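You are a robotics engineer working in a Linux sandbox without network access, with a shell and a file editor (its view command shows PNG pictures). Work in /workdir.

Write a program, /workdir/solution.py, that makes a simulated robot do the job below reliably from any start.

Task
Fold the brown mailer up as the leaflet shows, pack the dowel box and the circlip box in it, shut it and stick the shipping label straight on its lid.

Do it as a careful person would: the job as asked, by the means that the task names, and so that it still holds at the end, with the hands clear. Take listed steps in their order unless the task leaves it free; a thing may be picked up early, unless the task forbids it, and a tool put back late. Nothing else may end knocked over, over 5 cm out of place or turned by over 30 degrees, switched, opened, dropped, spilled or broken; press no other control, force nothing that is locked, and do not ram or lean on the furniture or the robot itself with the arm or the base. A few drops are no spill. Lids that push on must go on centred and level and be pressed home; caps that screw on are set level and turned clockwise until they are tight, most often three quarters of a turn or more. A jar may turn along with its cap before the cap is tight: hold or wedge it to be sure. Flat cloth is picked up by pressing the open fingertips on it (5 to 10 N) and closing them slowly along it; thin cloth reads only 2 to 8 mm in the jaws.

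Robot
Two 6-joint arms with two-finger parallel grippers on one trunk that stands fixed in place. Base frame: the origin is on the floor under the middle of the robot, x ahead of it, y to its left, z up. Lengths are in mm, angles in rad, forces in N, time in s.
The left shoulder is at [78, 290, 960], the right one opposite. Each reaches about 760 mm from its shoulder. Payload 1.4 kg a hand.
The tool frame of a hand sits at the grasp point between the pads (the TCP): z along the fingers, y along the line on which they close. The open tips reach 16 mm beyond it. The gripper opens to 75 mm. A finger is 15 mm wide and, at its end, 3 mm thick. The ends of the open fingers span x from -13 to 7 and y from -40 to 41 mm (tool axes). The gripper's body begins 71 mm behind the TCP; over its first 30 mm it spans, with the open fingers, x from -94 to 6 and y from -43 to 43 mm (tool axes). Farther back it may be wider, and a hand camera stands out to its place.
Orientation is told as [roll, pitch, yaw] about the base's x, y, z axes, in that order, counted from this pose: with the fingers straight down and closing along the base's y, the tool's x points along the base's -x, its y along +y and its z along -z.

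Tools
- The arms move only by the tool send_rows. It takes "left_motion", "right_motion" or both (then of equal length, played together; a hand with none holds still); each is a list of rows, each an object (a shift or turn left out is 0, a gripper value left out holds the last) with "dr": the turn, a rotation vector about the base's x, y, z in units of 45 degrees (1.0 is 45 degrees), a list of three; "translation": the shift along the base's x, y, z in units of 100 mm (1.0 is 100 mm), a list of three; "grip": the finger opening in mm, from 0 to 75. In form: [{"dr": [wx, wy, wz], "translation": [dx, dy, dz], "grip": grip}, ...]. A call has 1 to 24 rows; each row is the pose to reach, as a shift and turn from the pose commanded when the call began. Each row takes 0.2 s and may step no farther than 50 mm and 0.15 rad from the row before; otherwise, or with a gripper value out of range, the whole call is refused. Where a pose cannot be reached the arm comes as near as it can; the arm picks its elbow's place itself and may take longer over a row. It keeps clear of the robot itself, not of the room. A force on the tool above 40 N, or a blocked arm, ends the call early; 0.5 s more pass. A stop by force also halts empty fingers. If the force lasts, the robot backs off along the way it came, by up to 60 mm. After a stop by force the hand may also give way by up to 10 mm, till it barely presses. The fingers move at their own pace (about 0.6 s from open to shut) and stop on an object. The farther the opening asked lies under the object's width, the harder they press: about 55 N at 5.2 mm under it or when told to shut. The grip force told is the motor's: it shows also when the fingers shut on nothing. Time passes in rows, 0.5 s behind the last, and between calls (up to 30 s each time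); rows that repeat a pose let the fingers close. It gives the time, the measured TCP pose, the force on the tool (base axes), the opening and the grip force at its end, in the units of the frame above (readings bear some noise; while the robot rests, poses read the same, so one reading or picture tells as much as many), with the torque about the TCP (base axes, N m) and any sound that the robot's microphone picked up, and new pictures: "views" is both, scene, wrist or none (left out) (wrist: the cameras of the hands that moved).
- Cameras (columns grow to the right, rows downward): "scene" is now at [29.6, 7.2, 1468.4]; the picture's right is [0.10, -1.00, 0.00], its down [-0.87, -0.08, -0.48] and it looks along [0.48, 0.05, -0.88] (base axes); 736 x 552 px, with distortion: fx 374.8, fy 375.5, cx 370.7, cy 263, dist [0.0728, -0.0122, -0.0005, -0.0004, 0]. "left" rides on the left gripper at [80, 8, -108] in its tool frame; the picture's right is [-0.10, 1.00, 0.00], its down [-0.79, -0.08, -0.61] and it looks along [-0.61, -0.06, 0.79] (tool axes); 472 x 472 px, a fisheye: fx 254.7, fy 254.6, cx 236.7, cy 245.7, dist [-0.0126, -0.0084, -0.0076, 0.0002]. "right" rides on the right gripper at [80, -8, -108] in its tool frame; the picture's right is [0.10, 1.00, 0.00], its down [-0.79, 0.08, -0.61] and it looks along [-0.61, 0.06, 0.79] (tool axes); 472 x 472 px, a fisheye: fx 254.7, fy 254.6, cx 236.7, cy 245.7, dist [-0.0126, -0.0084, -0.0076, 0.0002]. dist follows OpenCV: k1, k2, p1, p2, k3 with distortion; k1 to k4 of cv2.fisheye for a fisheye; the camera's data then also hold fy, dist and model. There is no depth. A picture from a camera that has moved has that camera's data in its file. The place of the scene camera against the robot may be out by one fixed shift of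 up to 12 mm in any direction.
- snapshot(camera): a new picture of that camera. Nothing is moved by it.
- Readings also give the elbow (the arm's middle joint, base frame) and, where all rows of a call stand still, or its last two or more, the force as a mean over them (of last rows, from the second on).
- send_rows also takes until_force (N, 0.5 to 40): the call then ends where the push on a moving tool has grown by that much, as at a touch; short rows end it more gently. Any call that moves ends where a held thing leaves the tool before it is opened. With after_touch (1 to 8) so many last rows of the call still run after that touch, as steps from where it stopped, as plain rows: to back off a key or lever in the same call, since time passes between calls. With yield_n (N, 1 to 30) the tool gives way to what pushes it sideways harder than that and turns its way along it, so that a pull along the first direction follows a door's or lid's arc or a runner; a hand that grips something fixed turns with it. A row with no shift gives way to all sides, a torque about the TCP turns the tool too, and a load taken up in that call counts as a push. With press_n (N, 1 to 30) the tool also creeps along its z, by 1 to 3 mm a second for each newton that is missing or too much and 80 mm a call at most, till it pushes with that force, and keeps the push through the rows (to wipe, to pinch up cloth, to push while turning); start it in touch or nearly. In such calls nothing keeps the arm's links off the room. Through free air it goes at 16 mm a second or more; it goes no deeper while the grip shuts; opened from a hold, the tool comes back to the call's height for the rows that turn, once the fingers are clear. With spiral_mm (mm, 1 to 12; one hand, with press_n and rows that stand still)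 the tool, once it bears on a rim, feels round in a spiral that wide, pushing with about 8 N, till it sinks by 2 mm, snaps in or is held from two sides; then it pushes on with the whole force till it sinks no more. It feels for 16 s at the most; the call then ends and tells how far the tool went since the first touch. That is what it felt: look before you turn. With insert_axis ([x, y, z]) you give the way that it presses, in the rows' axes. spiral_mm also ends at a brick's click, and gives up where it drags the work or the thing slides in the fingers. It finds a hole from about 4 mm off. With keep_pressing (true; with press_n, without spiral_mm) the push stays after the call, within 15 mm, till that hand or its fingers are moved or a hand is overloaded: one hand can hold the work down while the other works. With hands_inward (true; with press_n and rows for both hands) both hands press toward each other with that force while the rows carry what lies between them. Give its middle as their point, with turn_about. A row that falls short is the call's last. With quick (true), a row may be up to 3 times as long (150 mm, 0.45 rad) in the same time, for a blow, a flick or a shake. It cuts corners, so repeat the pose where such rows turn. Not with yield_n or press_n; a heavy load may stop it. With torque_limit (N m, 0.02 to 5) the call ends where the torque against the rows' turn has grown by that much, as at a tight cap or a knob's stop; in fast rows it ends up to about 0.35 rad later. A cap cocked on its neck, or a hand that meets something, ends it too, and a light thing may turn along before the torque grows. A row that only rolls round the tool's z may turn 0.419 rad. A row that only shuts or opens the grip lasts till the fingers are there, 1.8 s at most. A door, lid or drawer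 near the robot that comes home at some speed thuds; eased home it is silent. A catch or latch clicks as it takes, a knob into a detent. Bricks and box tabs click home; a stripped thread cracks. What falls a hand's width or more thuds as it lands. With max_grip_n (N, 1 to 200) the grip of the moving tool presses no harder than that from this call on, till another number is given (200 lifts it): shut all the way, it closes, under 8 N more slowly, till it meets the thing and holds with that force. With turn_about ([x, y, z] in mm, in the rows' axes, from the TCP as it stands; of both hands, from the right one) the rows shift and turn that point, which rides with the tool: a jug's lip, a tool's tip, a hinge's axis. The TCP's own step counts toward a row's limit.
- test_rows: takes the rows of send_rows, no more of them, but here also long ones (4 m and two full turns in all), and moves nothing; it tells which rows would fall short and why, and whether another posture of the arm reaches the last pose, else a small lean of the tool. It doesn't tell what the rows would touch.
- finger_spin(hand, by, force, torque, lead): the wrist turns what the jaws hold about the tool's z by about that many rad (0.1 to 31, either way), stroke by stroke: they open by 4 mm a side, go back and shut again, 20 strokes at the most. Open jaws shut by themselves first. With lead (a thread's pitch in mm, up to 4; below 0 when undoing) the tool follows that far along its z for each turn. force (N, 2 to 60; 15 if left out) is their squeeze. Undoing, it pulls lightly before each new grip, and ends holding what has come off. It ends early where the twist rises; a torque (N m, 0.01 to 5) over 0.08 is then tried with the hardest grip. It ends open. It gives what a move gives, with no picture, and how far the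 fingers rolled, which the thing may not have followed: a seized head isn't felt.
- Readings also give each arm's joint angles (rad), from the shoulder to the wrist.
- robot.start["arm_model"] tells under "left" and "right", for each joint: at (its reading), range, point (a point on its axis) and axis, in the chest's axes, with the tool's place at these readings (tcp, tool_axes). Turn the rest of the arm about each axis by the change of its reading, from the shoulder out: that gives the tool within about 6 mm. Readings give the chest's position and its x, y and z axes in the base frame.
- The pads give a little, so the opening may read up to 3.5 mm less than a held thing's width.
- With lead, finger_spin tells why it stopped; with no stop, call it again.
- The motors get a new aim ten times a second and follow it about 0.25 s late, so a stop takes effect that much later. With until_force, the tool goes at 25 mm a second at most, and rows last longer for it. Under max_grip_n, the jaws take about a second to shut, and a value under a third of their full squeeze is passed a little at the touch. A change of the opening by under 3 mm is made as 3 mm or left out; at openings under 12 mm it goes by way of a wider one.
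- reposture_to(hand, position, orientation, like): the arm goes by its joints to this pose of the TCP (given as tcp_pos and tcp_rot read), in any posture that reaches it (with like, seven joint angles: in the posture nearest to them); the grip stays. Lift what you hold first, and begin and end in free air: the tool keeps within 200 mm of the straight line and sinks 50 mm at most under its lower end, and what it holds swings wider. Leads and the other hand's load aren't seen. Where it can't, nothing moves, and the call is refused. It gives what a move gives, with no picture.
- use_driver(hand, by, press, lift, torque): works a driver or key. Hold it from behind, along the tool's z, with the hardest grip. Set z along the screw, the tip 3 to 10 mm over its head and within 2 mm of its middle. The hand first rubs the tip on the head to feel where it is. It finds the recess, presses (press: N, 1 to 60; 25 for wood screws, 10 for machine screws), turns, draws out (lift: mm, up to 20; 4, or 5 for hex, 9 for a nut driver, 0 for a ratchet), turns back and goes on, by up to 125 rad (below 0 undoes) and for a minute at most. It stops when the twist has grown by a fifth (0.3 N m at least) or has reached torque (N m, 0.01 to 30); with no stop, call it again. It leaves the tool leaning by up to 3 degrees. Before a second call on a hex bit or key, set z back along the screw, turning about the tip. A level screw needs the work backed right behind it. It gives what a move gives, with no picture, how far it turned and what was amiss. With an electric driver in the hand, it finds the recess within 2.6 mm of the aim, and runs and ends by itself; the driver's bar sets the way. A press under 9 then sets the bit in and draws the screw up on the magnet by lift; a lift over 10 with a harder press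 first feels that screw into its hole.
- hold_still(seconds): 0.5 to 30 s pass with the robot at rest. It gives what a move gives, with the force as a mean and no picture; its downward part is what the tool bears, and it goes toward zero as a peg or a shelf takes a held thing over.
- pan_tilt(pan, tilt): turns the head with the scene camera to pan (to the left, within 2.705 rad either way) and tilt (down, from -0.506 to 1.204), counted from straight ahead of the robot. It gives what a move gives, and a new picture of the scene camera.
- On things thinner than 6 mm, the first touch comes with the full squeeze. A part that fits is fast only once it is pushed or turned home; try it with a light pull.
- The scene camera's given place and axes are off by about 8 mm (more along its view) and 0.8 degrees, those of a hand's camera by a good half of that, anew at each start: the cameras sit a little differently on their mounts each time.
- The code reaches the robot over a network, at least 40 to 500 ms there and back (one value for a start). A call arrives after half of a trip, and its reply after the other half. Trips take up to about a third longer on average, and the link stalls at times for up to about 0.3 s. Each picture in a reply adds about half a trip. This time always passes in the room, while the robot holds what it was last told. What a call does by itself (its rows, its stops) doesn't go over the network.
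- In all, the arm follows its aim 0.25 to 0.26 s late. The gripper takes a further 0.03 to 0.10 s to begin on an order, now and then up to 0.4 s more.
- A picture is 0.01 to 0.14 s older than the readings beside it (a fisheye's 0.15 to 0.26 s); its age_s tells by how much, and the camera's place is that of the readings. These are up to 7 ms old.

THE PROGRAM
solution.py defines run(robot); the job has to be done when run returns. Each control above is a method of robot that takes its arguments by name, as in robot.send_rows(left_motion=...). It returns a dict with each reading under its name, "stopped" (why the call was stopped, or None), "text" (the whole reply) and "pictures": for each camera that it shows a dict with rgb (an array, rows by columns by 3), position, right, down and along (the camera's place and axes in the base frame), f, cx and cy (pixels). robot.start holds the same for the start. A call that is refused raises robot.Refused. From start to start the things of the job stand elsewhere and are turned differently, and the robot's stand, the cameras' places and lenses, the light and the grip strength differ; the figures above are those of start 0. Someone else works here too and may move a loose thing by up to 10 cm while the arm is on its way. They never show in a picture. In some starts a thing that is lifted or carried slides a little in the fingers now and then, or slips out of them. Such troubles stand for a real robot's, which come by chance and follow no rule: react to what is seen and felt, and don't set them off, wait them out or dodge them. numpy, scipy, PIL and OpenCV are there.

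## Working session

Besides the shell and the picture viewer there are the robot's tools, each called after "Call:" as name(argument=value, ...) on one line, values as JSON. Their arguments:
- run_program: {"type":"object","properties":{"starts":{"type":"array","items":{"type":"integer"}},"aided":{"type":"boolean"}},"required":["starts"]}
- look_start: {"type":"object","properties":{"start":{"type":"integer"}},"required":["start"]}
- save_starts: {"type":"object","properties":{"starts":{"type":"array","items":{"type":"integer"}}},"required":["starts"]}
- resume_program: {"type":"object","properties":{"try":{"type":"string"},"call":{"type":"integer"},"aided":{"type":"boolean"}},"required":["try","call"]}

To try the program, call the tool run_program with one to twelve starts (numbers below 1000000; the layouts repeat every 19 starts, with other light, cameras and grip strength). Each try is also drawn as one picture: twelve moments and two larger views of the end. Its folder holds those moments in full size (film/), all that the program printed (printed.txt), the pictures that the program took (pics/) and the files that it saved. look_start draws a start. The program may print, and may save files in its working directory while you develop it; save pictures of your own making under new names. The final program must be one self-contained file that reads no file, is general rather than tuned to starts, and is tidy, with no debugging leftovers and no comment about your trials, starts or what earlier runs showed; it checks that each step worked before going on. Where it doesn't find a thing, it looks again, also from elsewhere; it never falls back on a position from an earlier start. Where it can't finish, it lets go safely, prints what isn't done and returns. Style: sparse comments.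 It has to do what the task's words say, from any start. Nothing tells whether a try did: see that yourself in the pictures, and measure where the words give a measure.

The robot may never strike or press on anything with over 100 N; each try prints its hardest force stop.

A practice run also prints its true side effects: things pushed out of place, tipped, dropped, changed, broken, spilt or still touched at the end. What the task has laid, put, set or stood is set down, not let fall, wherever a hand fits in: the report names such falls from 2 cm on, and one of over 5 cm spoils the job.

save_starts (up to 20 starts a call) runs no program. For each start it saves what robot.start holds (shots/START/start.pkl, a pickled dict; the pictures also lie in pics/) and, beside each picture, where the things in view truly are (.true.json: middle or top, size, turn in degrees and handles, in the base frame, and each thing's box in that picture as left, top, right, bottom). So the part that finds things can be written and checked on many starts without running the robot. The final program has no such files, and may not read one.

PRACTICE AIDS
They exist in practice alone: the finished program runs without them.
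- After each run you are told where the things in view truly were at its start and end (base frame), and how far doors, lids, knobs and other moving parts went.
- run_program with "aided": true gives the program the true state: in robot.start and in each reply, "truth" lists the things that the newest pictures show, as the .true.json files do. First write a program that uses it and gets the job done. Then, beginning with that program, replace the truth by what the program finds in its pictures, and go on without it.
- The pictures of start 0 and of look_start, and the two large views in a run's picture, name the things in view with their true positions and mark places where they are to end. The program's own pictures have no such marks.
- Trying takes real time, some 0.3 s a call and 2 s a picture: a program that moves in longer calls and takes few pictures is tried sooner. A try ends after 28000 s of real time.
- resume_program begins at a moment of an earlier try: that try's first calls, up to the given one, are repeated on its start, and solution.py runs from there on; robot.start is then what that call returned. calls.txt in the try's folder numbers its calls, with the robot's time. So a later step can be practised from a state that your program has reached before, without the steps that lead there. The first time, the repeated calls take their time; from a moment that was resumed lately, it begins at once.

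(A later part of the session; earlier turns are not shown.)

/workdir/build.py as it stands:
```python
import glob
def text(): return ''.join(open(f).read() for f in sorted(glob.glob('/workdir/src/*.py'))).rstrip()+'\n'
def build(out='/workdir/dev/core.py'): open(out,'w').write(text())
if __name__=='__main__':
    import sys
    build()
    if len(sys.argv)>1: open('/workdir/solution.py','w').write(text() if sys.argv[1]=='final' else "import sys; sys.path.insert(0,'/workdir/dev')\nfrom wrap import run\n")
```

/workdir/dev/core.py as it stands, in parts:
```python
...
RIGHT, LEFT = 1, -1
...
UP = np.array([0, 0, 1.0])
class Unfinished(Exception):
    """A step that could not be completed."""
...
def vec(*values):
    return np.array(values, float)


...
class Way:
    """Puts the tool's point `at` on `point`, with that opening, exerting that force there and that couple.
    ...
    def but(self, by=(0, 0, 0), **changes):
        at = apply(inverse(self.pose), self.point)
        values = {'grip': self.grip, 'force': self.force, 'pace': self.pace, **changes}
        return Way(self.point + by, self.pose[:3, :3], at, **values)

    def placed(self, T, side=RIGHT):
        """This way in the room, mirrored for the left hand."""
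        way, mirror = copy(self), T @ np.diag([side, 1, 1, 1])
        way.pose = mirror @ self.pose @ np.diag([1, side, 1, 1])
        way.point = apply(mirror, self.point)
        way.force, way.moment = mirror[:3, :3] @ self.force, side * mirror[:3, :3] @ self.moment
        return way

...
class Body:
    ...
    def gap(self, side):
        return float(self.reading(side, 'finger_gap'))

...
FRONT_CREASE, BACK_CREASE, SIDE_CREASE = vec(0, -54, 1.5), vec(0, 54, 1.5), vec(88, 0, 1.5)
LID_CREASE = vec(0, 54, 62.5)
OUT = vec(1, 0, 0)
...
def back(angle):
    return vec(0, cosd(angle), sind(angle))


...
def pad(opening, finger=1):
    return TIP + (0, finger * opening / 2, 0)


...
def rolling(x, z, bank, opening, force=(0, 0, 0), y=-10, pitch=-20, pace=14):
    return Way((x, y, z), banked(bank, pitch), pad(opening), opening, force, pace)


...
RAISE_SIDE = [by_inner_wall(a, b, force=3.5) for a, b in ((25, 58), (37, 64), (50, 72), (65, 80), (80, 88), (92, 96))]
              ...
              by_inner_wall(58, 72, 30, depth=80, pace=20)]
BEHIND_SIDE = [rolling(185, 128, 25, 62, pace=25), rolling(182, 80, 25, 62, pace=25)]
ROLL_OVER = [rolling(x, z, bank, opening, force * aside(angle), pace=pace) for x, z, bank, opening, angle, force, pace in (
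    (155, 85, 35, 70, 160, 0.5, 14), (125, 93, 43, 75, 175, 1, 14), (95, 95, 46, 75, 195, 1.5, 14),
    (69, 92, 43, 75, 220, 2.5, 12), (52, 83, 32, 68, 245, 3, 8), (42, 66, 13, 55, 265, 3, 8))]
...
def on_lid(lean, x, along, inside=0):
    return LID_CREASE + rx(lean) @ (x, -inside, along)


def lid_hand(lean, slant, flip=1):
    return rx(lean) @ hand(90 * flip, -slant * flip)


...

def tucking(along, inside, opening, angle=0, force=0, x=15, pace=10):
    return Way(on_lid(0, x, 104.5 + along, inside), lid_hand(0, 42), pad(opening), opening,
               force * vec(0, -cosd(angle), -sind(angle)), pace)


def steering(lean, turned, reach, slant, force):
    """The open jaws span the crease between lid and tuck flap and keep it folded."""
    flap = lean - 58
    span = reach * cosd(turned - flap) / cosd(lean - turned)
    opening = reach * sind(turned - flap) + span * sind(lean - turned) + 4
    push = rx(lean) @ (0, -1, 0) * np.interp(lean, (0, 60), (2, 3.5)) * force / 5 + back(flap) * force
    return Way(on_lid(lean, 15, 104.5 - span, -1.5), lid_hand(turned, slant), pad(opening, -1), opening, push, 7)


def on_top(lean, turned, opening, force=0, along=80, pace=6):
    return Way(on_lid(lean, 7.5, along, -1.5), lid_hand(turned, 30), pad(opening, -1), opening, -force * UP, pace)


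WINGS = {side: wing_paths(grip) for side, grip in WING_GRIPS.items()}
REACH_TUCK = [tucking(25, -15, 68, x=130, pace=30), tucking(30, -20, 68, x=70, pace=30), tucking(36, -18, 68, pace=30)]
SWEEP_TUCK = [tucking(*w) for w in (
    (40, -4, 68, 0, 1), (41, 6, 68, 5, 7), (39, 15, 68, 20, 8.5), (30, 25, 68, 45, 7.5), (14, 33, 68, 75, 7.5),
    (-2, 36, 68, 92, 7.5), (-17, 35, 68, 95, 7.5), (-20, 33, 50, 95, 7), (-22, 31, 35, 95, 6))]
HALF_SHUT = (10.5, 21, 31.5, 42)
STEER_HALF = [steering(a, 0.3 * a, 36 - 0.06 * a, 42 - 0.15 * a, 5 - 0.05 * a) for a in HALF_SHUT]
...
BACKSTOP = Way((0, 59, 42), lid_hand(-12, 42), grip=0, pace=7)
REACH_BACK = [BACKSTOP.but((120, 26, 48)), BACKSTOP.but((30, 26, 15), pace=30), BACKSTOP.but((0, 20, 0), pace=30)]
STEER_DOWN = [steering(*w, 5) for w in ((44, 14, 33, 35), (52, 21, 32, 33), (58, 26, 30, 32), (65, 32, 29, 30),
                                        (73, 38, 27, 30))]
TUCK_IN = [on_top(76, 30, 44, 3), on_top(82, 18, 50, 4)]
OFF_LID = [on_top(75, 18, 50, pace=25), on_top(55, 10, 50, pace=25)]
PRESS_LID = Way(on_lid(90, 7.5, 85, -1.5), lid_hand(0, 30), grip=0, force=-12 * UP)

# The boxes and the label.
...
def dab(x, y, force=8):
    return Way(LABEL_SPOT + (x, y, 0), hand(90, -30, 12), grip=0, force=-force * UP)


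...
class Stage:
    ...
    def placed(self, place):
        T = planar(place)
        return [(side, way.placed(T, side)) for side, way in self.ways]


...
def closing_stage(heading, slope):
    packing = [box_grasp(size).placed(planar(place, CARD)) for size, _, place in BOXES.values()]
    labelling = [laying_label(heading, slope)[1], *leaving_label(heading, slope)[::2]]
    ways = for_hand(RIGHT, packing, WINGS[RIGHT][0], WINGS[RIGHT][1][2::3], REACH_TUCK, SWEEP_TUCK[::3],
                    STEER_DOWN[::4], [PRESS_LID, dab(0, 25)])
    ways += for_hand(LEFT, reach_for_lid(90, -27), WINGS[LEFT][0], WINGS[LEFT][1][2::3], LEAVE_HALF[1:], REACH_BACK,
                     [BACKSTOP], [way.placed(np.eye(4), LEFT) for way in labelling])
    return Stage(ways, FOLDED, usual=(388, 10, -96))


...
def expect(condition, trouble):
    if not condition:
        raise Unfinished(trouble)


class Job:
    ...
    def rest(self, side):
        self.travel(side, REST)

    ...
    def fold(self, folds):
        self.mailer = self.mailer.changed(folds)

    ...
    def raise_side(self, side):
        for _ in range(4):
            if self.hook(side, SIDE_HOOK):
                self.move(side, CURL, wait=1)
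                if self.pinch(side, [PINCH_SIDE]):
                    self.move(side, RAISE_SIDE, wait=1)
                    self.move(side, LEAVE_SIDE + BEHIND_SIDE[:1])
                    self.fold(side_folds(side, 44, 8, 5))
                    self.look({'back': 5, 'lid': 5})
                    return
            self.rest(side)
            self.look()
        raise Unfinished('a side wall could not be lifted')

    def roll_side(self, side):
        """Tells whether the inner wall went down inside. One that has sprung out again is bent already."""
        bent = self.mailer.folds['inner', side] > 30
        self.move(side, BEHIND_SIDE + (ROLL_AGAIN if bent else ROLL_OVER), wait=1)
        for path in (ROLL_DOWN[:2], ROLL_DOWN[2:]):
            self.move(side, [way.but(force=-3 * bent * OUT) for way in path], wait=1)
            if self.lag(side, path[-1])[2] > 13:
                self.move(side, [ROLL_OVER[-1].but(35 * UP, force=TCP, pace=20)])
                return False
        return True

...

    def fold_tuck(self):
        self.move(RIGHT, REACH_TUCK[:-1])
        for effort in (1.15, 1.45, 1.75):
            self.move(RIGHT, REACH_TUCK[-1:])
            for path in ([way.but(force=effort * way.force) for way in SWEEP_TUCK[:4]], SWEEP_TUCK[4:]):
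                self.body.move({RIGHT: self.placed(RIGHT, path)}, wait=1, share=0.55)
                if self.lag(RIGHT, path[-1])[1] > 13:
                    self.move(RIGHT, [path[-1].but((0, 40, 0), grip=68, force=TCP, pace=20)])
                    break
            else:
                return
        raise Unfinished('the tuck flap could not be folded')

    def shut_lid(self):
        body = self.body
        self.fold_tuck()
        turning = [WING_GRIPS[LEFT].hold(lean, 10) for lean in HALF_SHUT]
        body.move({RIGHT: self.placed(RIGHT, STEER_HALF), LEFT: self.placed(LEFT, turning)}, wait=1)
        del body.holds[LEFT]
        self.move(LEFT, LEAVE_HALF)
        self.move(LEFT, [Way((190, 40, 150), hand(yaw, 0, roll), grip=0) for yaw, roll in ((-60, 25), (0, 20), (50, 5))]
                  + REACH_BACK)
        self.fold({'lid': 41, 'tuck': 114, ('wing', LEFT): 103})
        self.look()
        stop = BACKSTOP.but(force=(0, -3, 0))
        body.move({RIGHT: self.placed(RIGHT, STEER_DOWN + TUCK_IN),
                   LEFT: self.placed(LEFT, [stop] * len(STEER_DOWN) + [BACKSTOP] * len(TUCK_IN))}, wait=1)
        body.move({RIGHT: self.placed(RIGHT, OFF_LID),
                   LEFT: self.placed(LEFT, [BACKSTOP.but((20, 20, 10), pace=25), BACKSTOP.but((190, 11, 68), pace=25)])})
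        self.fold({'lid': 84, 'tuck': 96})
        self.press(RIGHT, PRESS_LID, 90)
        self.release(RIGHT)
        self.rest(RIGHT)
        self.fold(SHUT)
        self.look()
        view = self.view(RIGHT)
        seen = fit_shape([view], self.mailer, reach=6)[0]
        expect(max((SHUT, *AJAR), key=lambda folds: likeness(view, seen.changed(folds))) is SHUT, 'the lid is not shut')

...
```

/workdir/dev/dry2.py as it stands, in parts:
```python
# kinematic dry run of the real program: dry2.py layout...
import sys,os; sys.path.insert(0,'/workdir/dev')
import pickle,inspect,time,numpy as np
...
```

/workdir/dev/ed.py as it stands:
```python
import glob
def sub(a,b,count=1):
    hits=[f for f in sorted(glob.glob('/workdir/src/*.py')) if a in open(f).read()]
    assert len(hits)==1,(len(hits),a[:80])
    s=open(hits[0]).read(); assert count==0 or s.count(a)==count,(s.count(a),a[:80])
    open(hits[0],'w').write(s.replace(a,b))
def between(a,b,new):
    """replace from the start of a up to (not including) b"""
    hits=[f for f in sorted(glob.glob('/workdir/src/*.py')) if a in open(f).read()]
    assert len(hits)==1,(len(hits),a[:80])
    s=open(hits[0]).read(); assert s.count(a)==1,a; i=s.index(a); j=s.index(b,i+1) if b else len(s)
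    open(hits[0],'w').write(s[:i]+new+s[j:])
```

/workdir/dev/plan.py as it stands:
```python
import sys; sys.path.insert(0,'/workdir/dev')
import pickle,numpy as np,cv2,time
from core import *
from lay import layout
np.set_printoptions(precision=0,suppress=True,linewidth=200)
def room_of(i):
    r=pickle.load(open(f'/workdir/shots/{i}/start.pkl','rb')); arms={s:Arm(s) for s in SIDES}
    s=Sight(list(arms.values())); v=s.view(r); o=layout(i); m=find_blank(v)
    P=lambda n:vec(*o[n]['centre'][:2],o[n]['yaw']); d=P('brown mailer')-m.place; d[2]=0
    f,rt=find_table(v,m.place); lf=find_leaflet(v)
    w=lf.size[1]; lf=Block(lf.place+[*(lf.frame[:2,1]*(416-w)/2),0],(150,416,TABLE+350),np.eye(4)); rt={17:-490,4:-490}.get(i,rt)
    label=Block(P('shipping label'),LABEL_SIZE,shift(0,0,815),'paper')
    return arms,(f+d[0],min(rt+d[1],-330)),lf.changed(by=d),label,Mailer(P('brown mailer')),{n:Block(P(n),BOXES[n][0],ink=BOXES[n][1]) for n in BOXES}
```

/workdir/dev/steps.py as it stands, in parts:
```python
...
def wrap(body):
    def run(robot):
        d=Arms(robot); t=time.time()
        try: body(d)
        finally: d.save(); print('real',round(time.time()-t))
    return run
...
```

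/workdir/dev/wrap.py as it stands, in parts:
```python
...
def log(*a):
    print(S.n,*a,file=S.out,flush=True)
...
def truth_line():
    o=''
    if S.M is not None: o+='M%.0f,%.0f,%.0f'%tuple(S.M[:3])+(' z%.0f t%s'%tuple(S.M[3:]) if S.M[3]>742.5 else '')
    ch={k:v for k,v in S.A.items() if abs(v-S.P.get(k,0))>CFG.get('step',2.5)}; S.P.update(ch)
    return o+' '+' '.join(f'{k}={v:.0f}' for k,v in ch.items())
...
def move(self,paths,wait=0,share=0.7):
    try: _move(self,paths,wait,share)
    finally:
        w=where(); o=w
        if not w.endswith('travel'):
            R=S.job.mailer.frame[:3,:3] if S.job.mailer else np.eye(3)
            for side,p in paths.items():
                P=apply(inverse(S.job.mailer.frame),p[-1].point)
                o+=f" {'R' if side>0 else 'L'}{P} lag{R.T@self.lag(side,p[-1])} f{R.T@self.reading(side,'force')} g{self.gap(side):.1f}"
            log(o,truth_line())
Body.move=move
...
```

```bash
cd /workdir; cat > /tmp/e1.py <<'E'
import sys; sys.path.insert(0,'/workdir/dev')
from ed import *
sub("""                    self.move(side, RAISE_SIDE, wait=1)
""","""                    self.move(side, RAISE_SIDE, wait=1)
                    for higher in (12, 24):        # pinched near its edge, the wall is still bent at the knee
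                        if self.lag(side, RAISE_SIDE[-1])[0] > 8:
                            self.move(side, [RAISE_SIDE[-1].but(higher * UP)], wait=1)
""")
sub("if self.lag(side, path[-1])[2] > 13:\n                self.move(side, [ROLL_OVER","if self.lag(side, path[-1])[::2].max() > 13:\n                self.move(side, [ROLL_OVER")
sub("[rolling(185, 128, 25, 62, pace=25), rolling(182, 80, 25, 62, pace=25)]","[rolling(195, 128, 25, 62, pace=25), rolling(195, 72, 25, 62, pace=25)]")
between("def tucking(","def steering(",'''def tucking(angle, force=0, opening=68, reach=37):
    """The front finger behind the tuck flap, which is folded that far."""
    return Way(TUCK_CREASE + reach * back(90 + angle), lid_hand(0, 42), pad(opening), opening,
               force * back(180 + min(angle, 95)), 10)


''')
sub("LID_CREASE = vec(0, 54, 62.5)","LID_CREASE, TUCK_CREASE = vec(0, 54, 62.5), vec(15, 54, 167)")
between("REACH_TUCK = ","HALF_SHUT = ",'''REACH_TUCK = [tucking(-26).but(by, pace=30) for by in ((115, 0, -8), (55, 4, -3), (0, 2, 3))]
OVER_TUCK = [tucking(-26).but(by, pace=25) for by in ((0, -70, 35), (0, 5, 35), (0, 5, 3))]
''')
sub("TUCK_IN = [on_top(76, 30, 44, 3), on_top(82, 18, 50, 4)]\nOFF_LID = [on_top(75, 18, 50, pace=25), on_top(55, 10, 50, pace=25)]\nPRESS_LID = Way(on_lid(90, 7.5, 85, -1.5), lid_hand(0, 30), grip=0, force=-12 * UP)\n",
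"TUCK_IN = [on_top(76, 30, 44, 3), on_top(82, 18, 50, 4)]\nPRESS_LID = [on_top(86, 12, 50, 8, 84), on_top(90, 8, 50, 13, 86)]\nOFF_LID = [on_top(88, 8, 50, 0, 86, 15), on_top(62, 8, 50, 0, 86, 25)]\n")
sub("REACH_TUCK, SWEEP_TUCK[::3],\n                    STEER_DOWN[::4], [PRESS_LID, dab(0, 25)])","REACH_TUCK, map(tucking, (0, 55, 115)),\n                    STEER_DOWN[::4], [PRESS_LID[-1], dab(0, 25)])")
between("    def fold_tuck(self):","        turning = [",'''    def push_tuck(self, ways):
        """Gives the angle about the crease at which the finger stands, and the force that it then needs."""
        self.body.move({RIGHT: self.placed(RIGHT, ways)}, wait=1, share=0.55)
        lag, force = self.lag(RIGHT, ways[-1]), np.linalg.norm(ways[-1].force)
        _, y, z = ways[-1].point + lag - TUCK_CREASE
        return np.degrees(np.arctan2(-y, z)), np.clip(force - 0.2 * lag @ ways[-1].force / force, 1, 11)

    def fold_tuck(self):
        """The soft arm would overshoot the short flap, so each push starts from where the finger has got to."""
        self.move(RIGHT, REACH_TUCK)
        for _ in range(3):
            angle, force = -10, 3
            for _ in range(16):
                angle, force = self.push_tuck([tucking(min(angle + 22, 116), force)])
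                if angle > 104:
                    break
            angle, _ = self.push_tuck([tucking(119, 0.9 * force, 50), tucking(123, 0.75 * force, 35)])
            if angle > 104 and force > 2.5 and self.body.gap(RIGHT) < 42:
                return
            self.move(RIGHT, [tucking(110, reach=50), *OVER_TUCK])
        raise Unfinished('the tuck flap could not be folded')

    def shut_lid(self):
        body = self.body
        self.fold_tuck()
''')
between("        body.move({RIGHT: self.placed(RIGHT, OFF_LID),","        self.rest(RIGHT)\n        self.fold(SHUT)",'''        expect(self.lag(RIGHT, TUCK_IN[-1])[2] < 20, 'the tuck flap did not go in')
        self.move(RIGHT, PRESS_LID, wait=2)
        body.move({RIGHT: self.placed(RIGHT, OFF_LID), LEFT: self.placed(LEFT, LEAVE_BACK)})
''')
sub("STEER_DOWN = [","LEAVE_BACK = [BACKSTOP.but((20, 20, 10), pace=25), BACKSTOP.but((190, 11, 68), pace=25)]\nSTEER_DOWN = [")
E
python /tmp/e1.py && python build.py dev && python - <<'E'
import re
s=open('/workdir/dev/wrap.py').read()
if 'holdlag' not in s:
    s=s.replace("            log(o,truth_line())","            if 'tuck' in w and -1 in self.holds: o+=f' holdlag{R.T@self.lag(-1,self.holds[-1])} F={np.linalg.norm(paths[1][-1].force):.1f}'\n            log(o,truth_line())")
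    open('/workdir/dev/wrap.py','w').write(s)
E
python dev/dry2.py 7 2>&1 | tail -15 | cut -c1-200
```

```text
   43 raise_front/press/travel/travel  joint ('left', 2) 0
   52 raise_front  joint ('right', 3) -0
   132 first_side/raise_side/hook/travel/travel  joint ('left', 3) -0
   133 first_side/raise_side/hook  feeder 10
   134 first_side/raise_side/hook  feeder 3
   259 shut_lid/rest/travel/travel  card 1
   262 stick_label/take_label/park/travel  joint ('left', 3) 0
7 first 1 lab (0, 26, 44)  0:21 1:4 2:18 3:59 4:32 5:70 6:69 7:66 8:68 9:50 10:39 11:72 | calls 302 pics 62 t 568 cpu 39
```

```bash
cd /workdir; echo '{"until":11}' > dev/cfg.json; (bash dev/dryall.sh > /tmp/dryall.txt 2>&1 &) ; cat dev/dryall.sh
```

```text
cd /workdir; L="${@:-$(seq 0 18)}"; rm -f /tmp/dry*.txt; echo $L | tr ' ' '\n' | xargs -P 2 -I{} sh -c 'python dev/dry2.py {} > /tmp/dry{}.txt 2>&1'; python - $L <<'F'
import re,collections,sys
agg=collections.defaultdict(dict)
for i in sys.argv[1:]:
    for l in open(f'/tmp/dry{i}.txt'):
        if not re.match(r'\s+\d+ ',l):
            if ' first ' not in l: print(i,l.rstrip())
            continue
        n,w,rest=l.split(None,2); w=re.sub('(/travel)+','/t',w)[-36:]
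        for k,v in re.findall(r"(hands|card|plate|leaf|feeder|joint \S+ \d\)) (-?\d+)",rest):
            k=k.replace("('",'').replace("',",'').replace(')','')
            agg[w,k][i]=min(int(v),agg[w,k].get(i,99))
for (w,k),d in agg.items():
    if min(d.values())<10 and 'joint' not in k and 'release' not in w: print(w,k,' '.join(f'{i}:{v}' for i,v in d.items()))
F
```

Call:
resume_program(try="106_start64", call=255, aided=true)

```text
start 64: the program ran to its end; ended at 671 s after 21 calls; force stops 0; side effects: none; picture: runs/107_start64/film.png
truly, at the start (base frame, mm): brown mailer middle [445.0, -102.0, 741.0], turned -71.0 degrees; dowel box middle [648.0, -342.0, 748.0], turned 105.0 degrees; brown mailer inside top [448.0, -100.0, 743.0], turned -71.0 degrees; circlip box middle [553.0, -357.0, 749.0], turned -104.0 degrees; shipping label middle [648.0, 209.0, 815.0], turned -105.0 degrees; brown mailer left front ear middle [330.0, -27.0, 741.0], turned to -0.0 degrees (shut 90.0, open 0.0); brown mailer left inner wall middle [383.0, 74.0, 741.0], turned to 0.0 degrees (shut 90.0, open 0.0); brown mailer left wall top middle [394.0, 43.0, 741.0], turned to 0.0 degrees (shut 90.0, open 0.0); brown mailer left outer wall middle [405.0, 11.0, 741.0], turned to -0.0 degrees (shut 90.0, open 0.0); brown mailer front wall middle [365.0, -129.0, 741.0], turned to 0.0 degrees (shut 90.0, open 0.0); brown mailer left back ear middle [487.0, 28.0, 741.0], turned to 0.0 degrees (shut 90.0, open 0.0); brown mailer right front ear middle [402.0, -232.0, 741.0], turned to -0.0 degrees (shut 90.0, open 0.0); brown mailer right outer wall middle [484.0, -214.0, 741.0], turned to -0.0 degrees (shut 90.0, open 0.0); brown mailer right wall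 top middle [495.0, -246.0, 741.0], turned to 0.0 degrees (shut 90.0, open 0.0); brown mailer right inner wall middle [506.0, -277.0, 741.0], turned to 0.0 degrees (shut 90.0, open 0.0); brown mailer back wall middle [524.0, -74.0, 741.0], turned to -0.0 degrees (shut 90.0, open 0.0)
truly, at the end (base frame, mm): brown mailer middle [404.0, -16.0, 741.0], turned -91.0 degrees; dowel box middle [408.0, -44.0, 751.0], turned 179.0 degrees; brown mailer inside top [408.0, -16.0, 743.0], turned -91.0 degrees; circlip box middle [410.0, 20.0, 752.0], turned 179.0 degrees; shipping label middle [648.0, 209.0, 815.0], turned -105.0 degrees; brown mailer right wall top middle [403.0, -101.0, 803.0], turned to 85.2 degrees (shut 90.0, open 0.0); brown mailer left wall top middle [405.0, 69.0, 803.0], turned to 87.3 degrees (shut 90.0, open 0.0); brown mailer left back ear middle [435.0, 69.0, 770.0], turned to 89.5 degrees (shut 90.0, open 0.0); brown mailer right outer wall middle [403.0, -105.0, 772.0], turned to 89.6 degrees (shut 90.0, open 0.0); brown mailer left outer wall middle [405.0, 72.0, 772.0], turned to 89.5 degrees (shut 90.0, open 0.0); brown mailer right inner wall middle [403.0, -98.0, 773.0], turned to 94.1 degrees (shut 90.0, open 0.0); brown mailer left inner wall middle [405.0, 65.0, 773.0], turned to 92.0 degrees (shut 90.0, open 0.0); brown mailer right front ear middle [372.0, -101.0, 771.0], turned to 89.5 degrees (shut 90.0, open 0.0); brown mailer left lid wing middle [406.0, 56.0, 778.0], turned to 103.2 degrees (shut 90.0, open 0.0); brown mailer left front ear middle [375.0, 69.0, 771.0], turned to 89.5 degrees (shut 90.0, open 0.0); brown mailer lid middle [404.0, -16.0, 800.0], turned to 91.3 degrees (shut 90.0, open 0.0)
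truly, parts that move: brown mailer left front ear turns from 90 (shut) to 0 (open) degrees: -0 at the start, -74.4 to 155.3 on the way, 89.5 at the end; brown mailer left inner wall turns from 90 (shut) to 0 (open) degrees: 0 at the start, -2.4 to 104.9 on the way, 92 at the end; brown mailer left wall top turns from 90 (shut) to 0 (open) degrees: 0 at the start, 0 to 98.2 on the way, 87.3 at the end; brown mailer left outer wall turns from 90 (shut) to 0 (open) degrees: -0 at the start, -0 to 90.4 on the way, 89.5 at the end; brown mailer front wall turns from 90 (shut) to 0 (open) degrees: 0 at the start, 0 to 159.9 on the way, 89.2 at the end; brown mailer left back ear turns from 90 (shut) to 0 (open) degrees: 0 at the start, -29.2 to 127.6 on the way, 89.5 at the end; brown mailer right front ear turns from 90 (shut) to 0 (open) degrees: -0 at the start, -74.4 to 155.9 on the way, 89.5 at the end; brown mailer right outer wall turns from 90 (shut) to 0 (open) degrees: -0 at the start, -0 to 90.4 on the way, 89.6 at the end
end
```

```bash
cd /workdir; cut -c1-200 runs/107_start64/log.txt | grep -v "== end"
```

```text
235 restored (np.float64(0.003999999999999997), '/workdir/runs/106_start64', 254)
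235 == 9 the wings t=569 real=1281
237 fold_wings/take_lid L[-62.  76. 116.] lag[-1. -4. -7.] f[ 0.  2. -0.] g67.9 M409,-9,-95 rfe=90 riw=94 rwt=85 fw=91 row=90 lfe=90 liw=92 lwt=88 low=90 lbe=90 bw=91 rbe=90 lid=-27
238 fold_wings/take_lid/pinch L[-62.  76. 116.] lag[-0. -5. -6.] f[-1.  1.  0.] g2.0 M417,-9,-96 lid=-10
239 fold_wings/take_lid/hold/renew_hold L[-37.  54.  62.] lag[ -7.  -3. -16.] f[ 0.  4. 17.] g2.0 M412,-7,-95 lid=-2
240   fit card [408.  -6. -95.] share 0.93 err -4.5,1.5,0.3  [1]
242 fold_wings/fold_wing R[116.  76. 118.] lag[-1. -1. -2.] f[0. 2. 0.] g60.1 M412,-7,-95 
243 fold_wings/fold_wing R[ 51.  38. 118.] lag[ 8. -4. -4.] f[ 3. -3.  0.] g17.9 M411,-6,-95 rlw=150
244 fold_wings/fold_wing/pinch R[ 51.  53. 118.] lag[ 7. -4. -5.] f[ 3. -2.  0.] g5.5 M410,-6,-96 rlw=172
245 fold_wings/fold_wing/hold/renew_hold R[31. 54. 62.] lag[ 11. -10. -10.] f[ 3.  1. 20.] g5.1 M410,-6,-95 
246 fold_wings/release L[-165.   44.  160.] lag[-2. -2. -1.] f[ 1. -2.  0.] g60.1 M410,-6,-96 
247 fold_wings L[-200.   20.  190.] lag[-1. -2. -4.] f[-1.  1.  1.] g60.1 M410,-5,-96 
248   fit card [406.  -5. -96.] share 0.90 err -4.3,0.1,0.4  [1]
250 fold_wings/fold_wing L[-116.   76.  128.] lag[-4. -2. -5.] f[ 0.  2. -1.] g60.1 M410,-5,-96 
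251 fold_wings/fold_wing L[-51.  38. 128.] lag[-12.  -2.  -5.] f[-4. -1. -0.] g18.3 M410,-5,-96 llw=132
252 fold_wings/fold_wing/pinch L[-51.  52. 128.] lag[-13.  -3.  -4.] f[-5. -1.  0.] g3.5 M409,-6,-95 llw=172
253 fold_wings/fold_wing/hold/renew_hold L[-31.  54.  62.] lag[-15.  -5. -10.] f[-4.  0. 12.] g3.1 M408,-6,-95 
253 -- live from here
254 fold_wings/release R[165.  43. 158.] lag[ 1. -1. -5.] f[-0. -2. -1.] g60.5 M410,-8,-93 rlw=103
255   fit card [406.  -7. -93.] share 0.93 err -4.2,1.1,-0.5  [1]
255 == 10 shutting the lid t=623 real=1289
256 shut_lid/fold_tuck R[ 15.  72. 203.] lag[ 2.  1. -0.] f[ 1. -1. -0.] g68.2 holdlag[-14.  -5. -10.] F=0.0 M410,-8,-93 
257 shut_lid/fold_tuck/push_tuck R[ 15.  46. 203.] lag[ 2.  2. -6.] f[1. 4. 0.] g67.9 holdlag[-15.  -5. -10.] F=3.0 M410,-8,-93 tf=14
258 shut_lid/fold_tuck/push_tuck R[ 15.  34. 198.] lag[ 2. 11. -1.] f[-0.  4.  3.] g67.9 holdlag[-15.  -6. -10.] F=3.1 M410,-8,-93 tf=17
259 shut_lid/fold_tuck/push_tuck R[ 15.  30. 195.] lag[ 2. 11. -0.] f[2. 5. 5.] g67.9 holdlag[-15.  -7. -10.] F=4.8 M410,-8,-93 
260 shut_lid/fold_tuck/push_tuck R[ 15.  28. 193.] lag[2. 8. 0.] f[1. 6. 5.] g67.9 holdlag[-15.  -7. -10.] F=6.5 M410,-8,-93 tf=27
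261 shut_lid/fold_tuck/push_tuck R[ 15.  23. 187.] lag[ 2. -2. -9.] f[-1.  5.  4.] g67.9 holdlag[-15.  -6. -10.] F=7.6 M410,-8,-93 tf=67
262 shut_lid/fold_tuck/push_tuck R[ 15.  17. 164.] lag[ 3.  4. -6.] f[-0.  2.  5.] g68.2 holdlag[-14.  -7. -10.] F=5.8 M410,-8,-93 tf=104
263 shut_lid/fold_tuck/push_tuck R[ 15.  23. 147.] lag[ 0. -2.  3.] f[ 0. -0.  6.] g34.7 holdlag[-14.  -6. -10.] F=3.4 M410,-9,-93 tf=115
264 shut_lid R[ 15.   8. 116.] lag[3. 1. 0.] f[ 1. -1.  4.] g35.5 L[-31.  54.  62.] lag[-9. -3. -8.] f[-5. -1. 12.] g3.1 M414,-12,-91 lid=43
265 shut_lid L[-165.   19.  146.] lag[ 2. -4. -5.] f[-0.  0. -1.] g24.2 M415,-12,-91 llw=103
267 shut_lid L[-0. 79. 42.] lag[-2. -3.  1.] f[-1. -1.  0.] g0.0 M415,-12,-91 
268   fit card [410. -11. -91.] share 0.96 err -4.5,1.0,0.3  [1]
269 !! stopped in row 12 (right hand): the held thing left the tool; the commanded pose is now the measured one
270 shut_lid R[  7. -25.  75.] lag[ 5.  1. -4.] f[-1.  0.  1.] g49.9 L[ 0. 59. 42.] lag[-4. -1. -4.] f[-1. -0.  0.] g0.0 M410,-14,-91 lid=83 tf=96
271 shut_lid R[  7. -32.  64.] lag[ 9. -3. -6.] f[ 2. -1. 14.] g49.5 M404,-16,-91 lid=91 tf=88
272 shut_lid R[  7. -21. 104.] lag[ 3. -0. -5.] f[-0.  0. -0.] g49.5 L[-190.   70.  110.] lag[ 2. -7. -5.] f[-0.  0. -1.] g0.0 M404,-16,-91 
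274   fit card [399. -14. -91.] share 0.89 err -4.9,1.6,0.3  [1]
275   fit card [400. -17. -91.] share 1.00 err -3.9,-0.5,-0.1  [1]
275   like 90 88 7774
275   like 72 90 7446
275   like 60 75 6997
275   like 60 10 7385
```

```bash
cd /workdir; for d in runs/103_* runs/106_*; do echo -n "${d: -2} "; grep "like" $d/log.txt | head -4 | awk '{printf "%s ",$5}'; echo; done | paste - - -; cat /tmp/dryall.txt 2>/dev/null; tail -qn1 /tmp/dry[0-9]*.txt | cut -c1-150; cat src/d_vision.py
```

```text
39 7811 7183 6272 5830 	41 7872 7192 6302 5824 	42 7211 6573 5799 5394 
43 8299 7581 6606 6495 	44 8055 7384 6450 5931 	46 8051 7383 6418 5882 
48 7787 7174 6251 5639 	50 7932 7251 6318 5805 	52 7518 6845 6005 5616 
53 7834 7175 6273 6264 	54 7947 7364 6430 6100 	55 8569 7895 6909 6359 
57 7804 7169 6246 5760 	58 11969 13647 14993 13453 	59 7684 7073 6176 5890 
60 7779 7117 6235 5788 	61 8024 7276 6393 5958 	64 17688 20474 22334 15422 
66 7964 7284 6387 6379 	68 6101 6102 5680 5424 	70 8656 8088 6998 6546 
72 	74 7846 7264 6337 5671 	75 7543 7005 6107 6008 
0 first -1 lab (0, 26, 44)  0:21 1:22 2:27 3:58 4:32 5:69 6:67 7:65 8:60 9:49 10:39 11:71 | calls 321 pics 66 t 579 cpu 29
1 first -1 lab (0, 26, 44)  0:20 1:25 2:72 3:58 4:31 5:70 6:67 7:65 8:58 9:49 10:39 11:72 | calls 341 pics 71 t 625 cpu 32
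10 first -1 lab (20, 30, 37)  0:21 1:43 2:43 3:58 4:31 5:70 6:67 7:65 8:59 9:50 10:39 11:71 | calls 343 pics 71 t 617 cpu 39
11 first -1 lab (0, 26, 44)  0:21 1:37 2:27 3:59 4:26 5:70 6:67 7:65 8:51 9:49 10:39 11:71 | calls 315 pics 65 t 582 cpu 43
12 first -1 lab (20, 40, 44)  0:21 1:48 2:27 3:58 4:24 5:70 6:69 7:64 8:56 9:49 10:39 11:71 | calls 329 pics 68 t 598 cpu 67
13 first -1 lab (0, 26, 44)  0:21 1:26 2:55 3:58 4:31 5:69 6:67 7:65 8:50 9:49 10:39 11:71 | calls 329 pics 68 t 602 cpu 46
14 first -1 lab (0, 26, 44)  0:21 1:46 2:17 3:58 4:31 5:69 6:67 7:65 8:57 9:49 10:39 11:73 | calls 331 pics 68 t 593 cpu 42
15 first -1 lab (0, 26, 44)  0:21 1:25 2:27 3:60 4:33 5:70 6:67 7:64 8:59 9:49 10:39 11:72 | calls 322 pics 66 t 586 cpu 45
16 first -1 lab (10, 26, 44)  0:21 1:57 2:19 3:59 4:26 5:70 6:67 7:65 8:51 9:49 10:39 11:73 | calls 325 pics 67 t 595 cpu 39
17 first -1 lab (0, 26, 44)  0:21 1:4 2:25 3:59 4:31 5:70 6:67 7:67 8:59 9:49 10:39 11:70 | calls 307 pics 63 t 561 cpu 70
18 first -1 lab (0, 26, 44)  0:21 1:4 2:28 3:59 4:25 5:69 6:67 7:65 8:60 9:49 10:39 11:72 | calls 302 pics 62 t 557 cpu 40
2 first 1 lab (0, 26, 44)  0:21 1:25 2:18 3:59 4:26 5:70 6:67 7:65 8:51 9:49 10:39 11:73 | calls 307 pics 63 t 563 cpu 23
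3 first -1 lab (30, 34, 30)  0:21 1:23 2:45 3:58 4:31 5:70 6:67 7:65 8:61 9:50 10:39 11:72 | calls 329 pics 68 t 603 cpu 27
4 first -1 lab (0, 26, 44)  0:21 1:26 2:18 3:59 4:31 5:70 6:68 7:67 8:63 9:49 10:39 11:71 | calls 317 pics 65 t 583 cpu 60
5 first -1 lab (30, 26, 30)  0:21 1:24 2:20 3:59 4:32 5:70 6:69 7:66 8:69 9:50 10:39 11:73 | calls 317 pics 65 t 591 cpu 48
6 first -1 lab (-20, 38, 44)  0:21 1:42 2:35 3:58 4:31 5:71 6:67 7:64 8:56 9:49 10:39 11:71 | calls 338 pics 70 t 604 cpu 54
7 first 1 lab (0, 26, 44)  0:21 1:4 2:18 3:59 4:32 5:70 6:69 7:66 8:68 9:50 10:39 11:72 | calls 302 pics 62 t 568 cpu 39
8 first -1 lab (0, 26, 44)  0:20 1:44 2:17 3:59 4:32 5:70 6:67 7:65 8:61 9:49 10:39 11:71 | calls 331 pics 68 t 592 cpu 37
9 first -1 lab (0, 26, 44)  0:21 1:18 2:36 3:59 4:25 5:70 6:67 7:65 8:53 9:49 10:39 11:73 | calls 305 pics 63 t 576 cpu 30
# ---------------------------------------------------------------- pictures

class View:
    """A picture, its camera's place, and which of its pixels the robot may hide."""

    def __init__(self, picture):
        self.lens = picture
        self.rgb = cv2.GaussianBlur(np.asarray(picture['rgb'], np.float32), (0, 0), 0.7)
        u, _, v = np.linalg.svd(np.array([picture['right'], picture['down'], picture['along']], float).T)
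        self.pose = frame(u @ v, picture['position'])
        self.free = np.ones(self.rgb.shape[:2], np.float32)

    def project(self, points, pose=None):
        x, y, z = np.moveaxis(apply(inverse(self.pose if pose is None else pose), points), -1, 0)
        k = self.lens['dist']
        if self.lens['model'] == 'fisheye':
            r = np.hypot(x, y) + 1e-9
            t = np.minimum(np.arctan2(r, z), 1.5)
            scale = t * np.polyval([*k[3::-1], 1], t * t) / r
            a, b = x * scale, y * scale
        else:
            a, b = x / np.maximum(z, 20), y / np.maximum(z, 20)
            r2 = np.minimum(a * a + b * b, 2.5)
            scale = np.polyval([k[4], k[1], k[0], 1], r2)
            a, b = (a * scale + 2 * k[2] * a * b + k[3] * (r2 + 2 * a * a),
                    b * scale + k[2] * (r2 + 2 * b * b) + 2 * k[3] * a * b)
        return np.stack([self.lens['f'] * a + self.lens['cx'], self.lens['fy'] * b + self.lens['cy']], -1)

    def hide(self, solids):
        hidden = np.zeros(self.free.shape, np.uint8)
        camera = inverse(self.pose)
        for points in solids:
            points = np.vstack([points, (points + points.mean(0)) / 2, (points + np.roll(points, 1, 0)) / 2])
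            points = points[apply(camera, points)[:, 2] > 25]
            if len(points) > 2:
                cv2.fillConvexPoly(hidden, cv2.convexHull(self.project(points).astype(np.int32)), 1)
        if self.lens['model'] == 'fisheye':
            rows, columns = np.indices(hidden.shape)
            hidden[np.hypot(columns - self.lens['cx'], rows - self.lens['cy']) > 1.04 * self.lens['f']] = 1
        self.free = 1.0 - cv2.dilate(hidden, np.ones((5, 5), np.uint8)).astype(np.float32)

    def tint(self):
        """Colour of the table top, and how much redder the card shows in this camera."""
        uv = self.project(cuboid(range(280, 600, 8), range(-280, 280, 8), [TABLE]))
        colours = np.stack([sample(cv2.blur(self.rgb[..., c], (5, 5)), uv) for c in range(3)], -1)
        colours = colours[(sample(self.free, uv) > 0.99) & (colours.min(1) > 35)]
        if len(colours) < 50:
            raise Unfinished('the table is not in view')
        redness = np.log((colours[:, 0] + 6) / (colours[:, 2] + 6))
        low, high = np.percentile(redness, (15, 92))
        return np.median(colours[abs(redness - low) < 0.04], 0), max(high - low, 0.2)

    def balance(self, grey, redness):
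        """Rates each pixel, from 0 to 1, as card, paper, green or blue print."""
        rgb = self.rgb * (grey.mean() / grey).astype(np.float32)
        red, green, blue = np.moveaxis(np.log(rgb + 6), -1, 0)
        self.light, self.redness = rgb.mean(-1), red - blue
        card = np.clip(2.5 * self.redness / redness - 0.75, 0, 1)
        self.colours = {'green': np.clip((green - np.maximum(red, blue - 0.03)) / 0.1 - 0.4, 0, 1),
                        'blue': np.clip(np.minimum(blue - red, 2 * (blue - green))
                                        * np.clip(self.light / grey.mean(), 0.6, 1.6) / 0.13 - 1.0, 0, 1)}
        white = max(np.percentile(self.light * (1 - card) * self.free, 99.8), 1.5 * grey.mean())
        paper = np.clip(3 * (self.light - grey.mean()) / (white - grey.mean()) - 1, 0, 1) * (1 - card)
        self.inks = {'card': card, 'paper': closed(paper, 7),
                     **{name: closed(np.clip(colour + paper, 0, 1), 5) for name, colour in self.colours.items()}}
        self.strengths = {**{name: 60 * ink for name, ink in self.inks.items()}, 'card': rgb[..., 0] - rgb[..., 2]}

    def from_above(self, image, xs, ys, z=TABLE):
        uv = self.project(cuboid(xs, ys, [z]))
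        return sample(image, uv).reshape(len(xs), len(ys)).astype(np.float32)


def sample(image, uv):
    return map_coordinates(image, [uv[..., 1], uv[..., 0]], order=1, cval=0)


def closed(image, size):
    return cv2.morphologyEx(image.astype(np.float32), cv2.MORPH_CLOSE, np.ones((size, size), np.uint8))


def silhouette(view, shape, zoom=1):
    mask = np.zeros(np.array(view.free.shape) * zoom, np.uint8)
    for outline in shape.outlines(4):
        uv = (view.project(outline) + 0.5) * zoom - 0.5
        cv2.fillPoly(mask, [np.round(uv * 8).astype(np.int32)], 1, shift=3)
    return mask


def likeness(view, shape):
    """Pixels of its ink less other pixels within a shape's outline."""
    return float((silhouette(view, shape) * view.free * (2 * view.inks[shape.ink] - 1)).sum())


def find_steps(image, uv, normals, reach, allowed):
    """Offsets along the normals at which the image steps down, and where it does."""
    width = max(1.5, reach / 6)
    stride = width / 3
    offsets = np.arange(-reach - width, reach + width + stride, stride)
    spots = uv[:, None] + normals[:, None] * offsets[None, :, None]
    profile = sample(image, spots)
    inside, outside, offsets = spots[:, :-6], spots[:, 6:], offsets[3:-3]
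    drop = np.maximum(profile[:, :-6] - profile[:, 6:], 0)
    merit = drop * allowed(inside, outside) / (1 + (offsets / reach) ** 2)
    best = merit.argmax(1)
    rows = np.arange(len(uv))
    weights = np.maximum(drop - 0.6 * drop[rows, best][:, None], 0)
    weights = weights * (abs(offsets - offsets[best][:, None]) <= 1.5 * width) + 1e-9
    return weights @ offsets / weights.sum(1), merit[rows, best] > 6


def seen_edges(view, shape, reach):
    """Which points lie on the shape's outline, their normals and the pixels at which they are seen."""
    outlines = [view.project(outline) for outline in shape.outlines()]
    uv = np.vstack(outlines)
    tangent = np.vstack([np.roll(outline, -1, 0) for outline in outlines]) - uv
    length = np.linalg.norm(tangent, axis=1)
    normal = tangent[:, ::-1] * (1, -1) / (length[:, None] + 1e-9)
    mask, ink = silhouette(view, shape, 3), view.inks[shape.ink]

    def covered(offset):
        return sample(mask, (uv + tangent / 2 + normal * offset + 0.5) * 3 - 0.5) > 0

    normal[covered(0.7)] *= -1
    index = np.flatnonzero(~covered(0.7) & ~covered(2) & ~covered(3.5) & covered(-0.7) & covered(-2.5)
                           & (length > 0.5) & (sample(view.free, uv) > 0.99))

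    def allowed(inside, outside):
        return ((sample(ink, inside) > 0.6) & (sample(ink, outside) < 0.75)
                & (sample(view.free, inside) > 0.99) & (sample(view.free, outside) > 0.99))

    middle, normal = (uv + tangent / 2)[index], normal[index]
    offset, found = find_steps(view.strengths[shape.ink], middle, normal, reach, allowed)
    return index[found], normal[found], (uv[index] + normal * offset[:, None])[found], len(index)


def fit_camera(view, mailer):
    """Camera's pose in the mailer's frame, its covariance, and the share of the outline that fits."""
    start = view.pose
    error = np.zeros(6)
    spread = vec(40, 40, 40, 0.15, 0.15, 0.15)
    scale = view.lens['f'] / np.linalg.norm(start[:3, 3] - mailer.frame[:3, 3])
    points = np.vstack(mailer.outlines())
    for reach in np.maximum(vec(45, 35, 25, 16, 10, 6, 4, 3) * scale, 2.5):
        index, normal, seen, count = seen_edges(view, mailer, reach)

        def misfit(e):
            off = ((view.project(points[index], start @ nudge(e)) - seen) * normal).sum(1)
            return np.r_[off, e / spread]

        fit = least_squares(misfit, error, loss='cauchy', f_scale=reach / 5, x_scale=spread, max_nfev=12)
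        error = fit.x
        view.pose = start @ nudge(error)
    pose, view.pose = view.pose, start
    share = (abs(fit.fun[:-6]) < 1.2).sum() / max(count, 150)
    return inverse(mailer.frame) @ pose, np.linalg.inv(fit.jac.T @ fit.jac) * 4, share


def fit_shape(views, shape, doubts=(), reach=14):
    """Refines the place and the folds in doubts (crease -> spread); also gives the share that fits."""
    doubts = dict(doubts)
    spread = np.r_[reach, reach, reach / 2, list(doubts.values())]
    start, error = shape, np.zeros(len(spread))

    def varied(e):
        return start.changed({name: start.folds[name] + d for name, d in zip(doubts, e[3:])}, e[:3])

    scales = [v.lens['f'] / np.linalg.norm(v.pose[:3, 3] - shape.frame[:3, 3]) for v in views]
    for span in np.geomspace(reach * 1.5, 4, 5):
        edges = [seen_edges(v, shape, max(span * k, 2.5)) for v, k in zip(views, scales)]

        def misfit(e):
            points = np.vstack(varied(e).outlines())
            off = [((v.project(points[index]) - seen) * normal).sum(1) / k
                   for v, k, (index, normal, seen, _) in zip(views, scales, edges)]
            return np.concatenate(off + [2 * e / spread])

        fit = least_squares(misfit, error, loss='cauchy', f_scale=span / 4, x_scale=spread, max_nfev=8)
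        error = fit.x
        shape = varied(error)
    return shape, (abs(fit.fun[:-len(spread)]) < 2.2).sum() / max(sum(e[3] for e in edges), 30)


def search(view, shape, turns, radius, cell=4):
    """The best match of a shape's outline near its place, and how good that is, from -1 to 1."""
    eye, centre = view.pose[:3, 3], shape.frame[:3, 3]
    shadows = [[eye + (p - eye) * ((eye[2] - centre[2]) / (eye[2] - p[:, 2:])) - centre
                for p in shape.changed(by=(0, 0, turn)).outlines(1)] for turn in turns]
    half = int(max(abs(np.vstack(shadow)).max() for shadow in shadows) / cell) + 5
    moves = np.arange(-(radius // cell), radius // cell + 1)
    steps = np.arange(moves[0] - half, moves[-1] + half + 1) * cell
    evidence = view.from_above((2 * view.inks[shape.ink] - 1) * view.free,
                               centre[0] + steps, centre[1] + steps, centre[2])
    best = (shape, -1)
    for turn, shadow in zip(turns, shadows):
        mask = np.zeros((2 * half + 1,) * 2, np.uint8)
        for outline in shadow:
            cv2.fillPoly(mask, [np.round(outline[:, 1::-1] / cell + half).astype(np.int32)], 1)
        template = 2.0 * mask - cv2.dilate(mask, np.ones((9, 9), np.uint8))
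        match = cv2.matchTemplate(evidence, template.astype(np.float32), cv2.TM_CCORR) / abs(template).sum()
        _, value, _, (j, i) = cv2.minMaxLoc(match)
        if value > best[1]:
            best = (shape.changed(by=(moves[i] * cell, moves[j] * cell, turn)), value)
    return best


def find_blank(view):
    blank, value = search(view, Mailer((420, 0, 0)), range(-180, 180, 4), 300, 5)
    return fit_shape([view], blank)[0] if value > 0.5 else None


def find_box(view, size, colour):
    xs, ys = np.arange(150, 850, 4), np.arange(-650, 650, 4)
    colours = cv2.blur(view.from_above(view.colours[colour] * view.free, xs, ys, TABLE + size[2]), (12, 12))
    for _ in range(5):
        _, amount, _, (j, i) = cv2.minMaxLoc(colours)
        box, value = search(view, Block((xs[i], ys[j], 0), size, ink=colour), range(-90, 90, 5), 36, 2)
        if amount > 0.25 and value > 0.6:
            return fit_shape([view], box, reach=6)[0]
        cv2.circle(colours, (j, i), 15, 0, -1)
    return None


def colour_inside(view, mailer, colour):
    """Area of a box's colour that shows over the mailer's floor."""
    uv = view.project(apply(mailer.frame, cuboid(range(-76, 77, 2), range(-46, 49, 2), [20])))
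    return 4 * sample(view.colours[colour] * view.free, uv).sum()


def find_label(view, start, radius):
    """The label on its feeder, with its Y pointing away from the robot."""
    label, value = search(view, start.changed(by=(0, 0, -start.place[2])), range(-175, 0, 5), radius, 5)
    label, share = fit_shape([view], label, reach=8)
    return label if value > 0.7 and share > 0.4 else None


def find_leaflet(view):
    """A block behind the straight foot of the largest white thing."""
    xs, ys = np.arange(400, 1000, 4), np.arange(-700, 700, 4)
    white = (view.from_above(view.inks['paper'] * view.free, xs, ys) > 0.5).astype(np.uint8)
    contours = cv2.findContours(white, cv2.RETR_EXTERNAL, cv2.CHAIN_APPROX_SIMPLE)[0]
    hulls = [hull for hull in map(cv2.convexHull, contours) if cv2.contourArea(hull) > 1500]
    if not hulls:
        return None
    j, i = cv2.approxPolyDP(max(hulls, key=cv2.contourArea), 3, True)[:, 0].T
    corners = np.c_[xs[i], ys[j]]
    a, b = min(zip(corners, np.roll(corners, 1, 0)), key=lambda e: e[0][0] + e[1][0] - abs(e[0][1] - e[1][1]))
    yaw = wrapped(np.degrees(np.arctan2(*(b - a)[::-1])) + 90, 180)
    place = (*(a + b) / 2 + 75 * vec(cosd(yaw), sind(yaw)), yaw)
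    return Block(place, (150, np.linalg.norm(b - a), TABLE + 350), np.eye(4))


def find_table(view, inside):
    """The table's front edge, or as near as it is seen, and its right edge, from a point on it."""
    xs, ys = np.arange(inside[0], 100, -4), np.arange(-280, 400, 8)
    light = np.log(view.from_above(view.light, xs, ys) + 6)
    seen = view.from_above(view.free, xs, ys).mean(1) > 0.4
    ends = (abs(np.median(light[:-2] - light[2:], 1)) > 0.12) | ~seen[2:]
    front = xs[ends.argmax() + 1]
    xs, ys = np.arange(front + 30, front + 550, 8), np.arange(inside[1], -800, -4)
    redness = view.from_above(view.redness, xs, ys)
    return front, ys[np.percentile(redness[:, 4:] - redness[:, :-4], 35, 0).argmax() + 2]
```

```bash
cd /workdir; python dev/vw.py /tmp/a.png 1.3 106_start68/v299r+ 107_start64/v275r+ 106_start57/v306r+; cat /tmp/dryall.txt; ls /tmp/dry*.txt | wc -l
```

```text
19cat: /tmp/dryall.txt: No such file or directory
```

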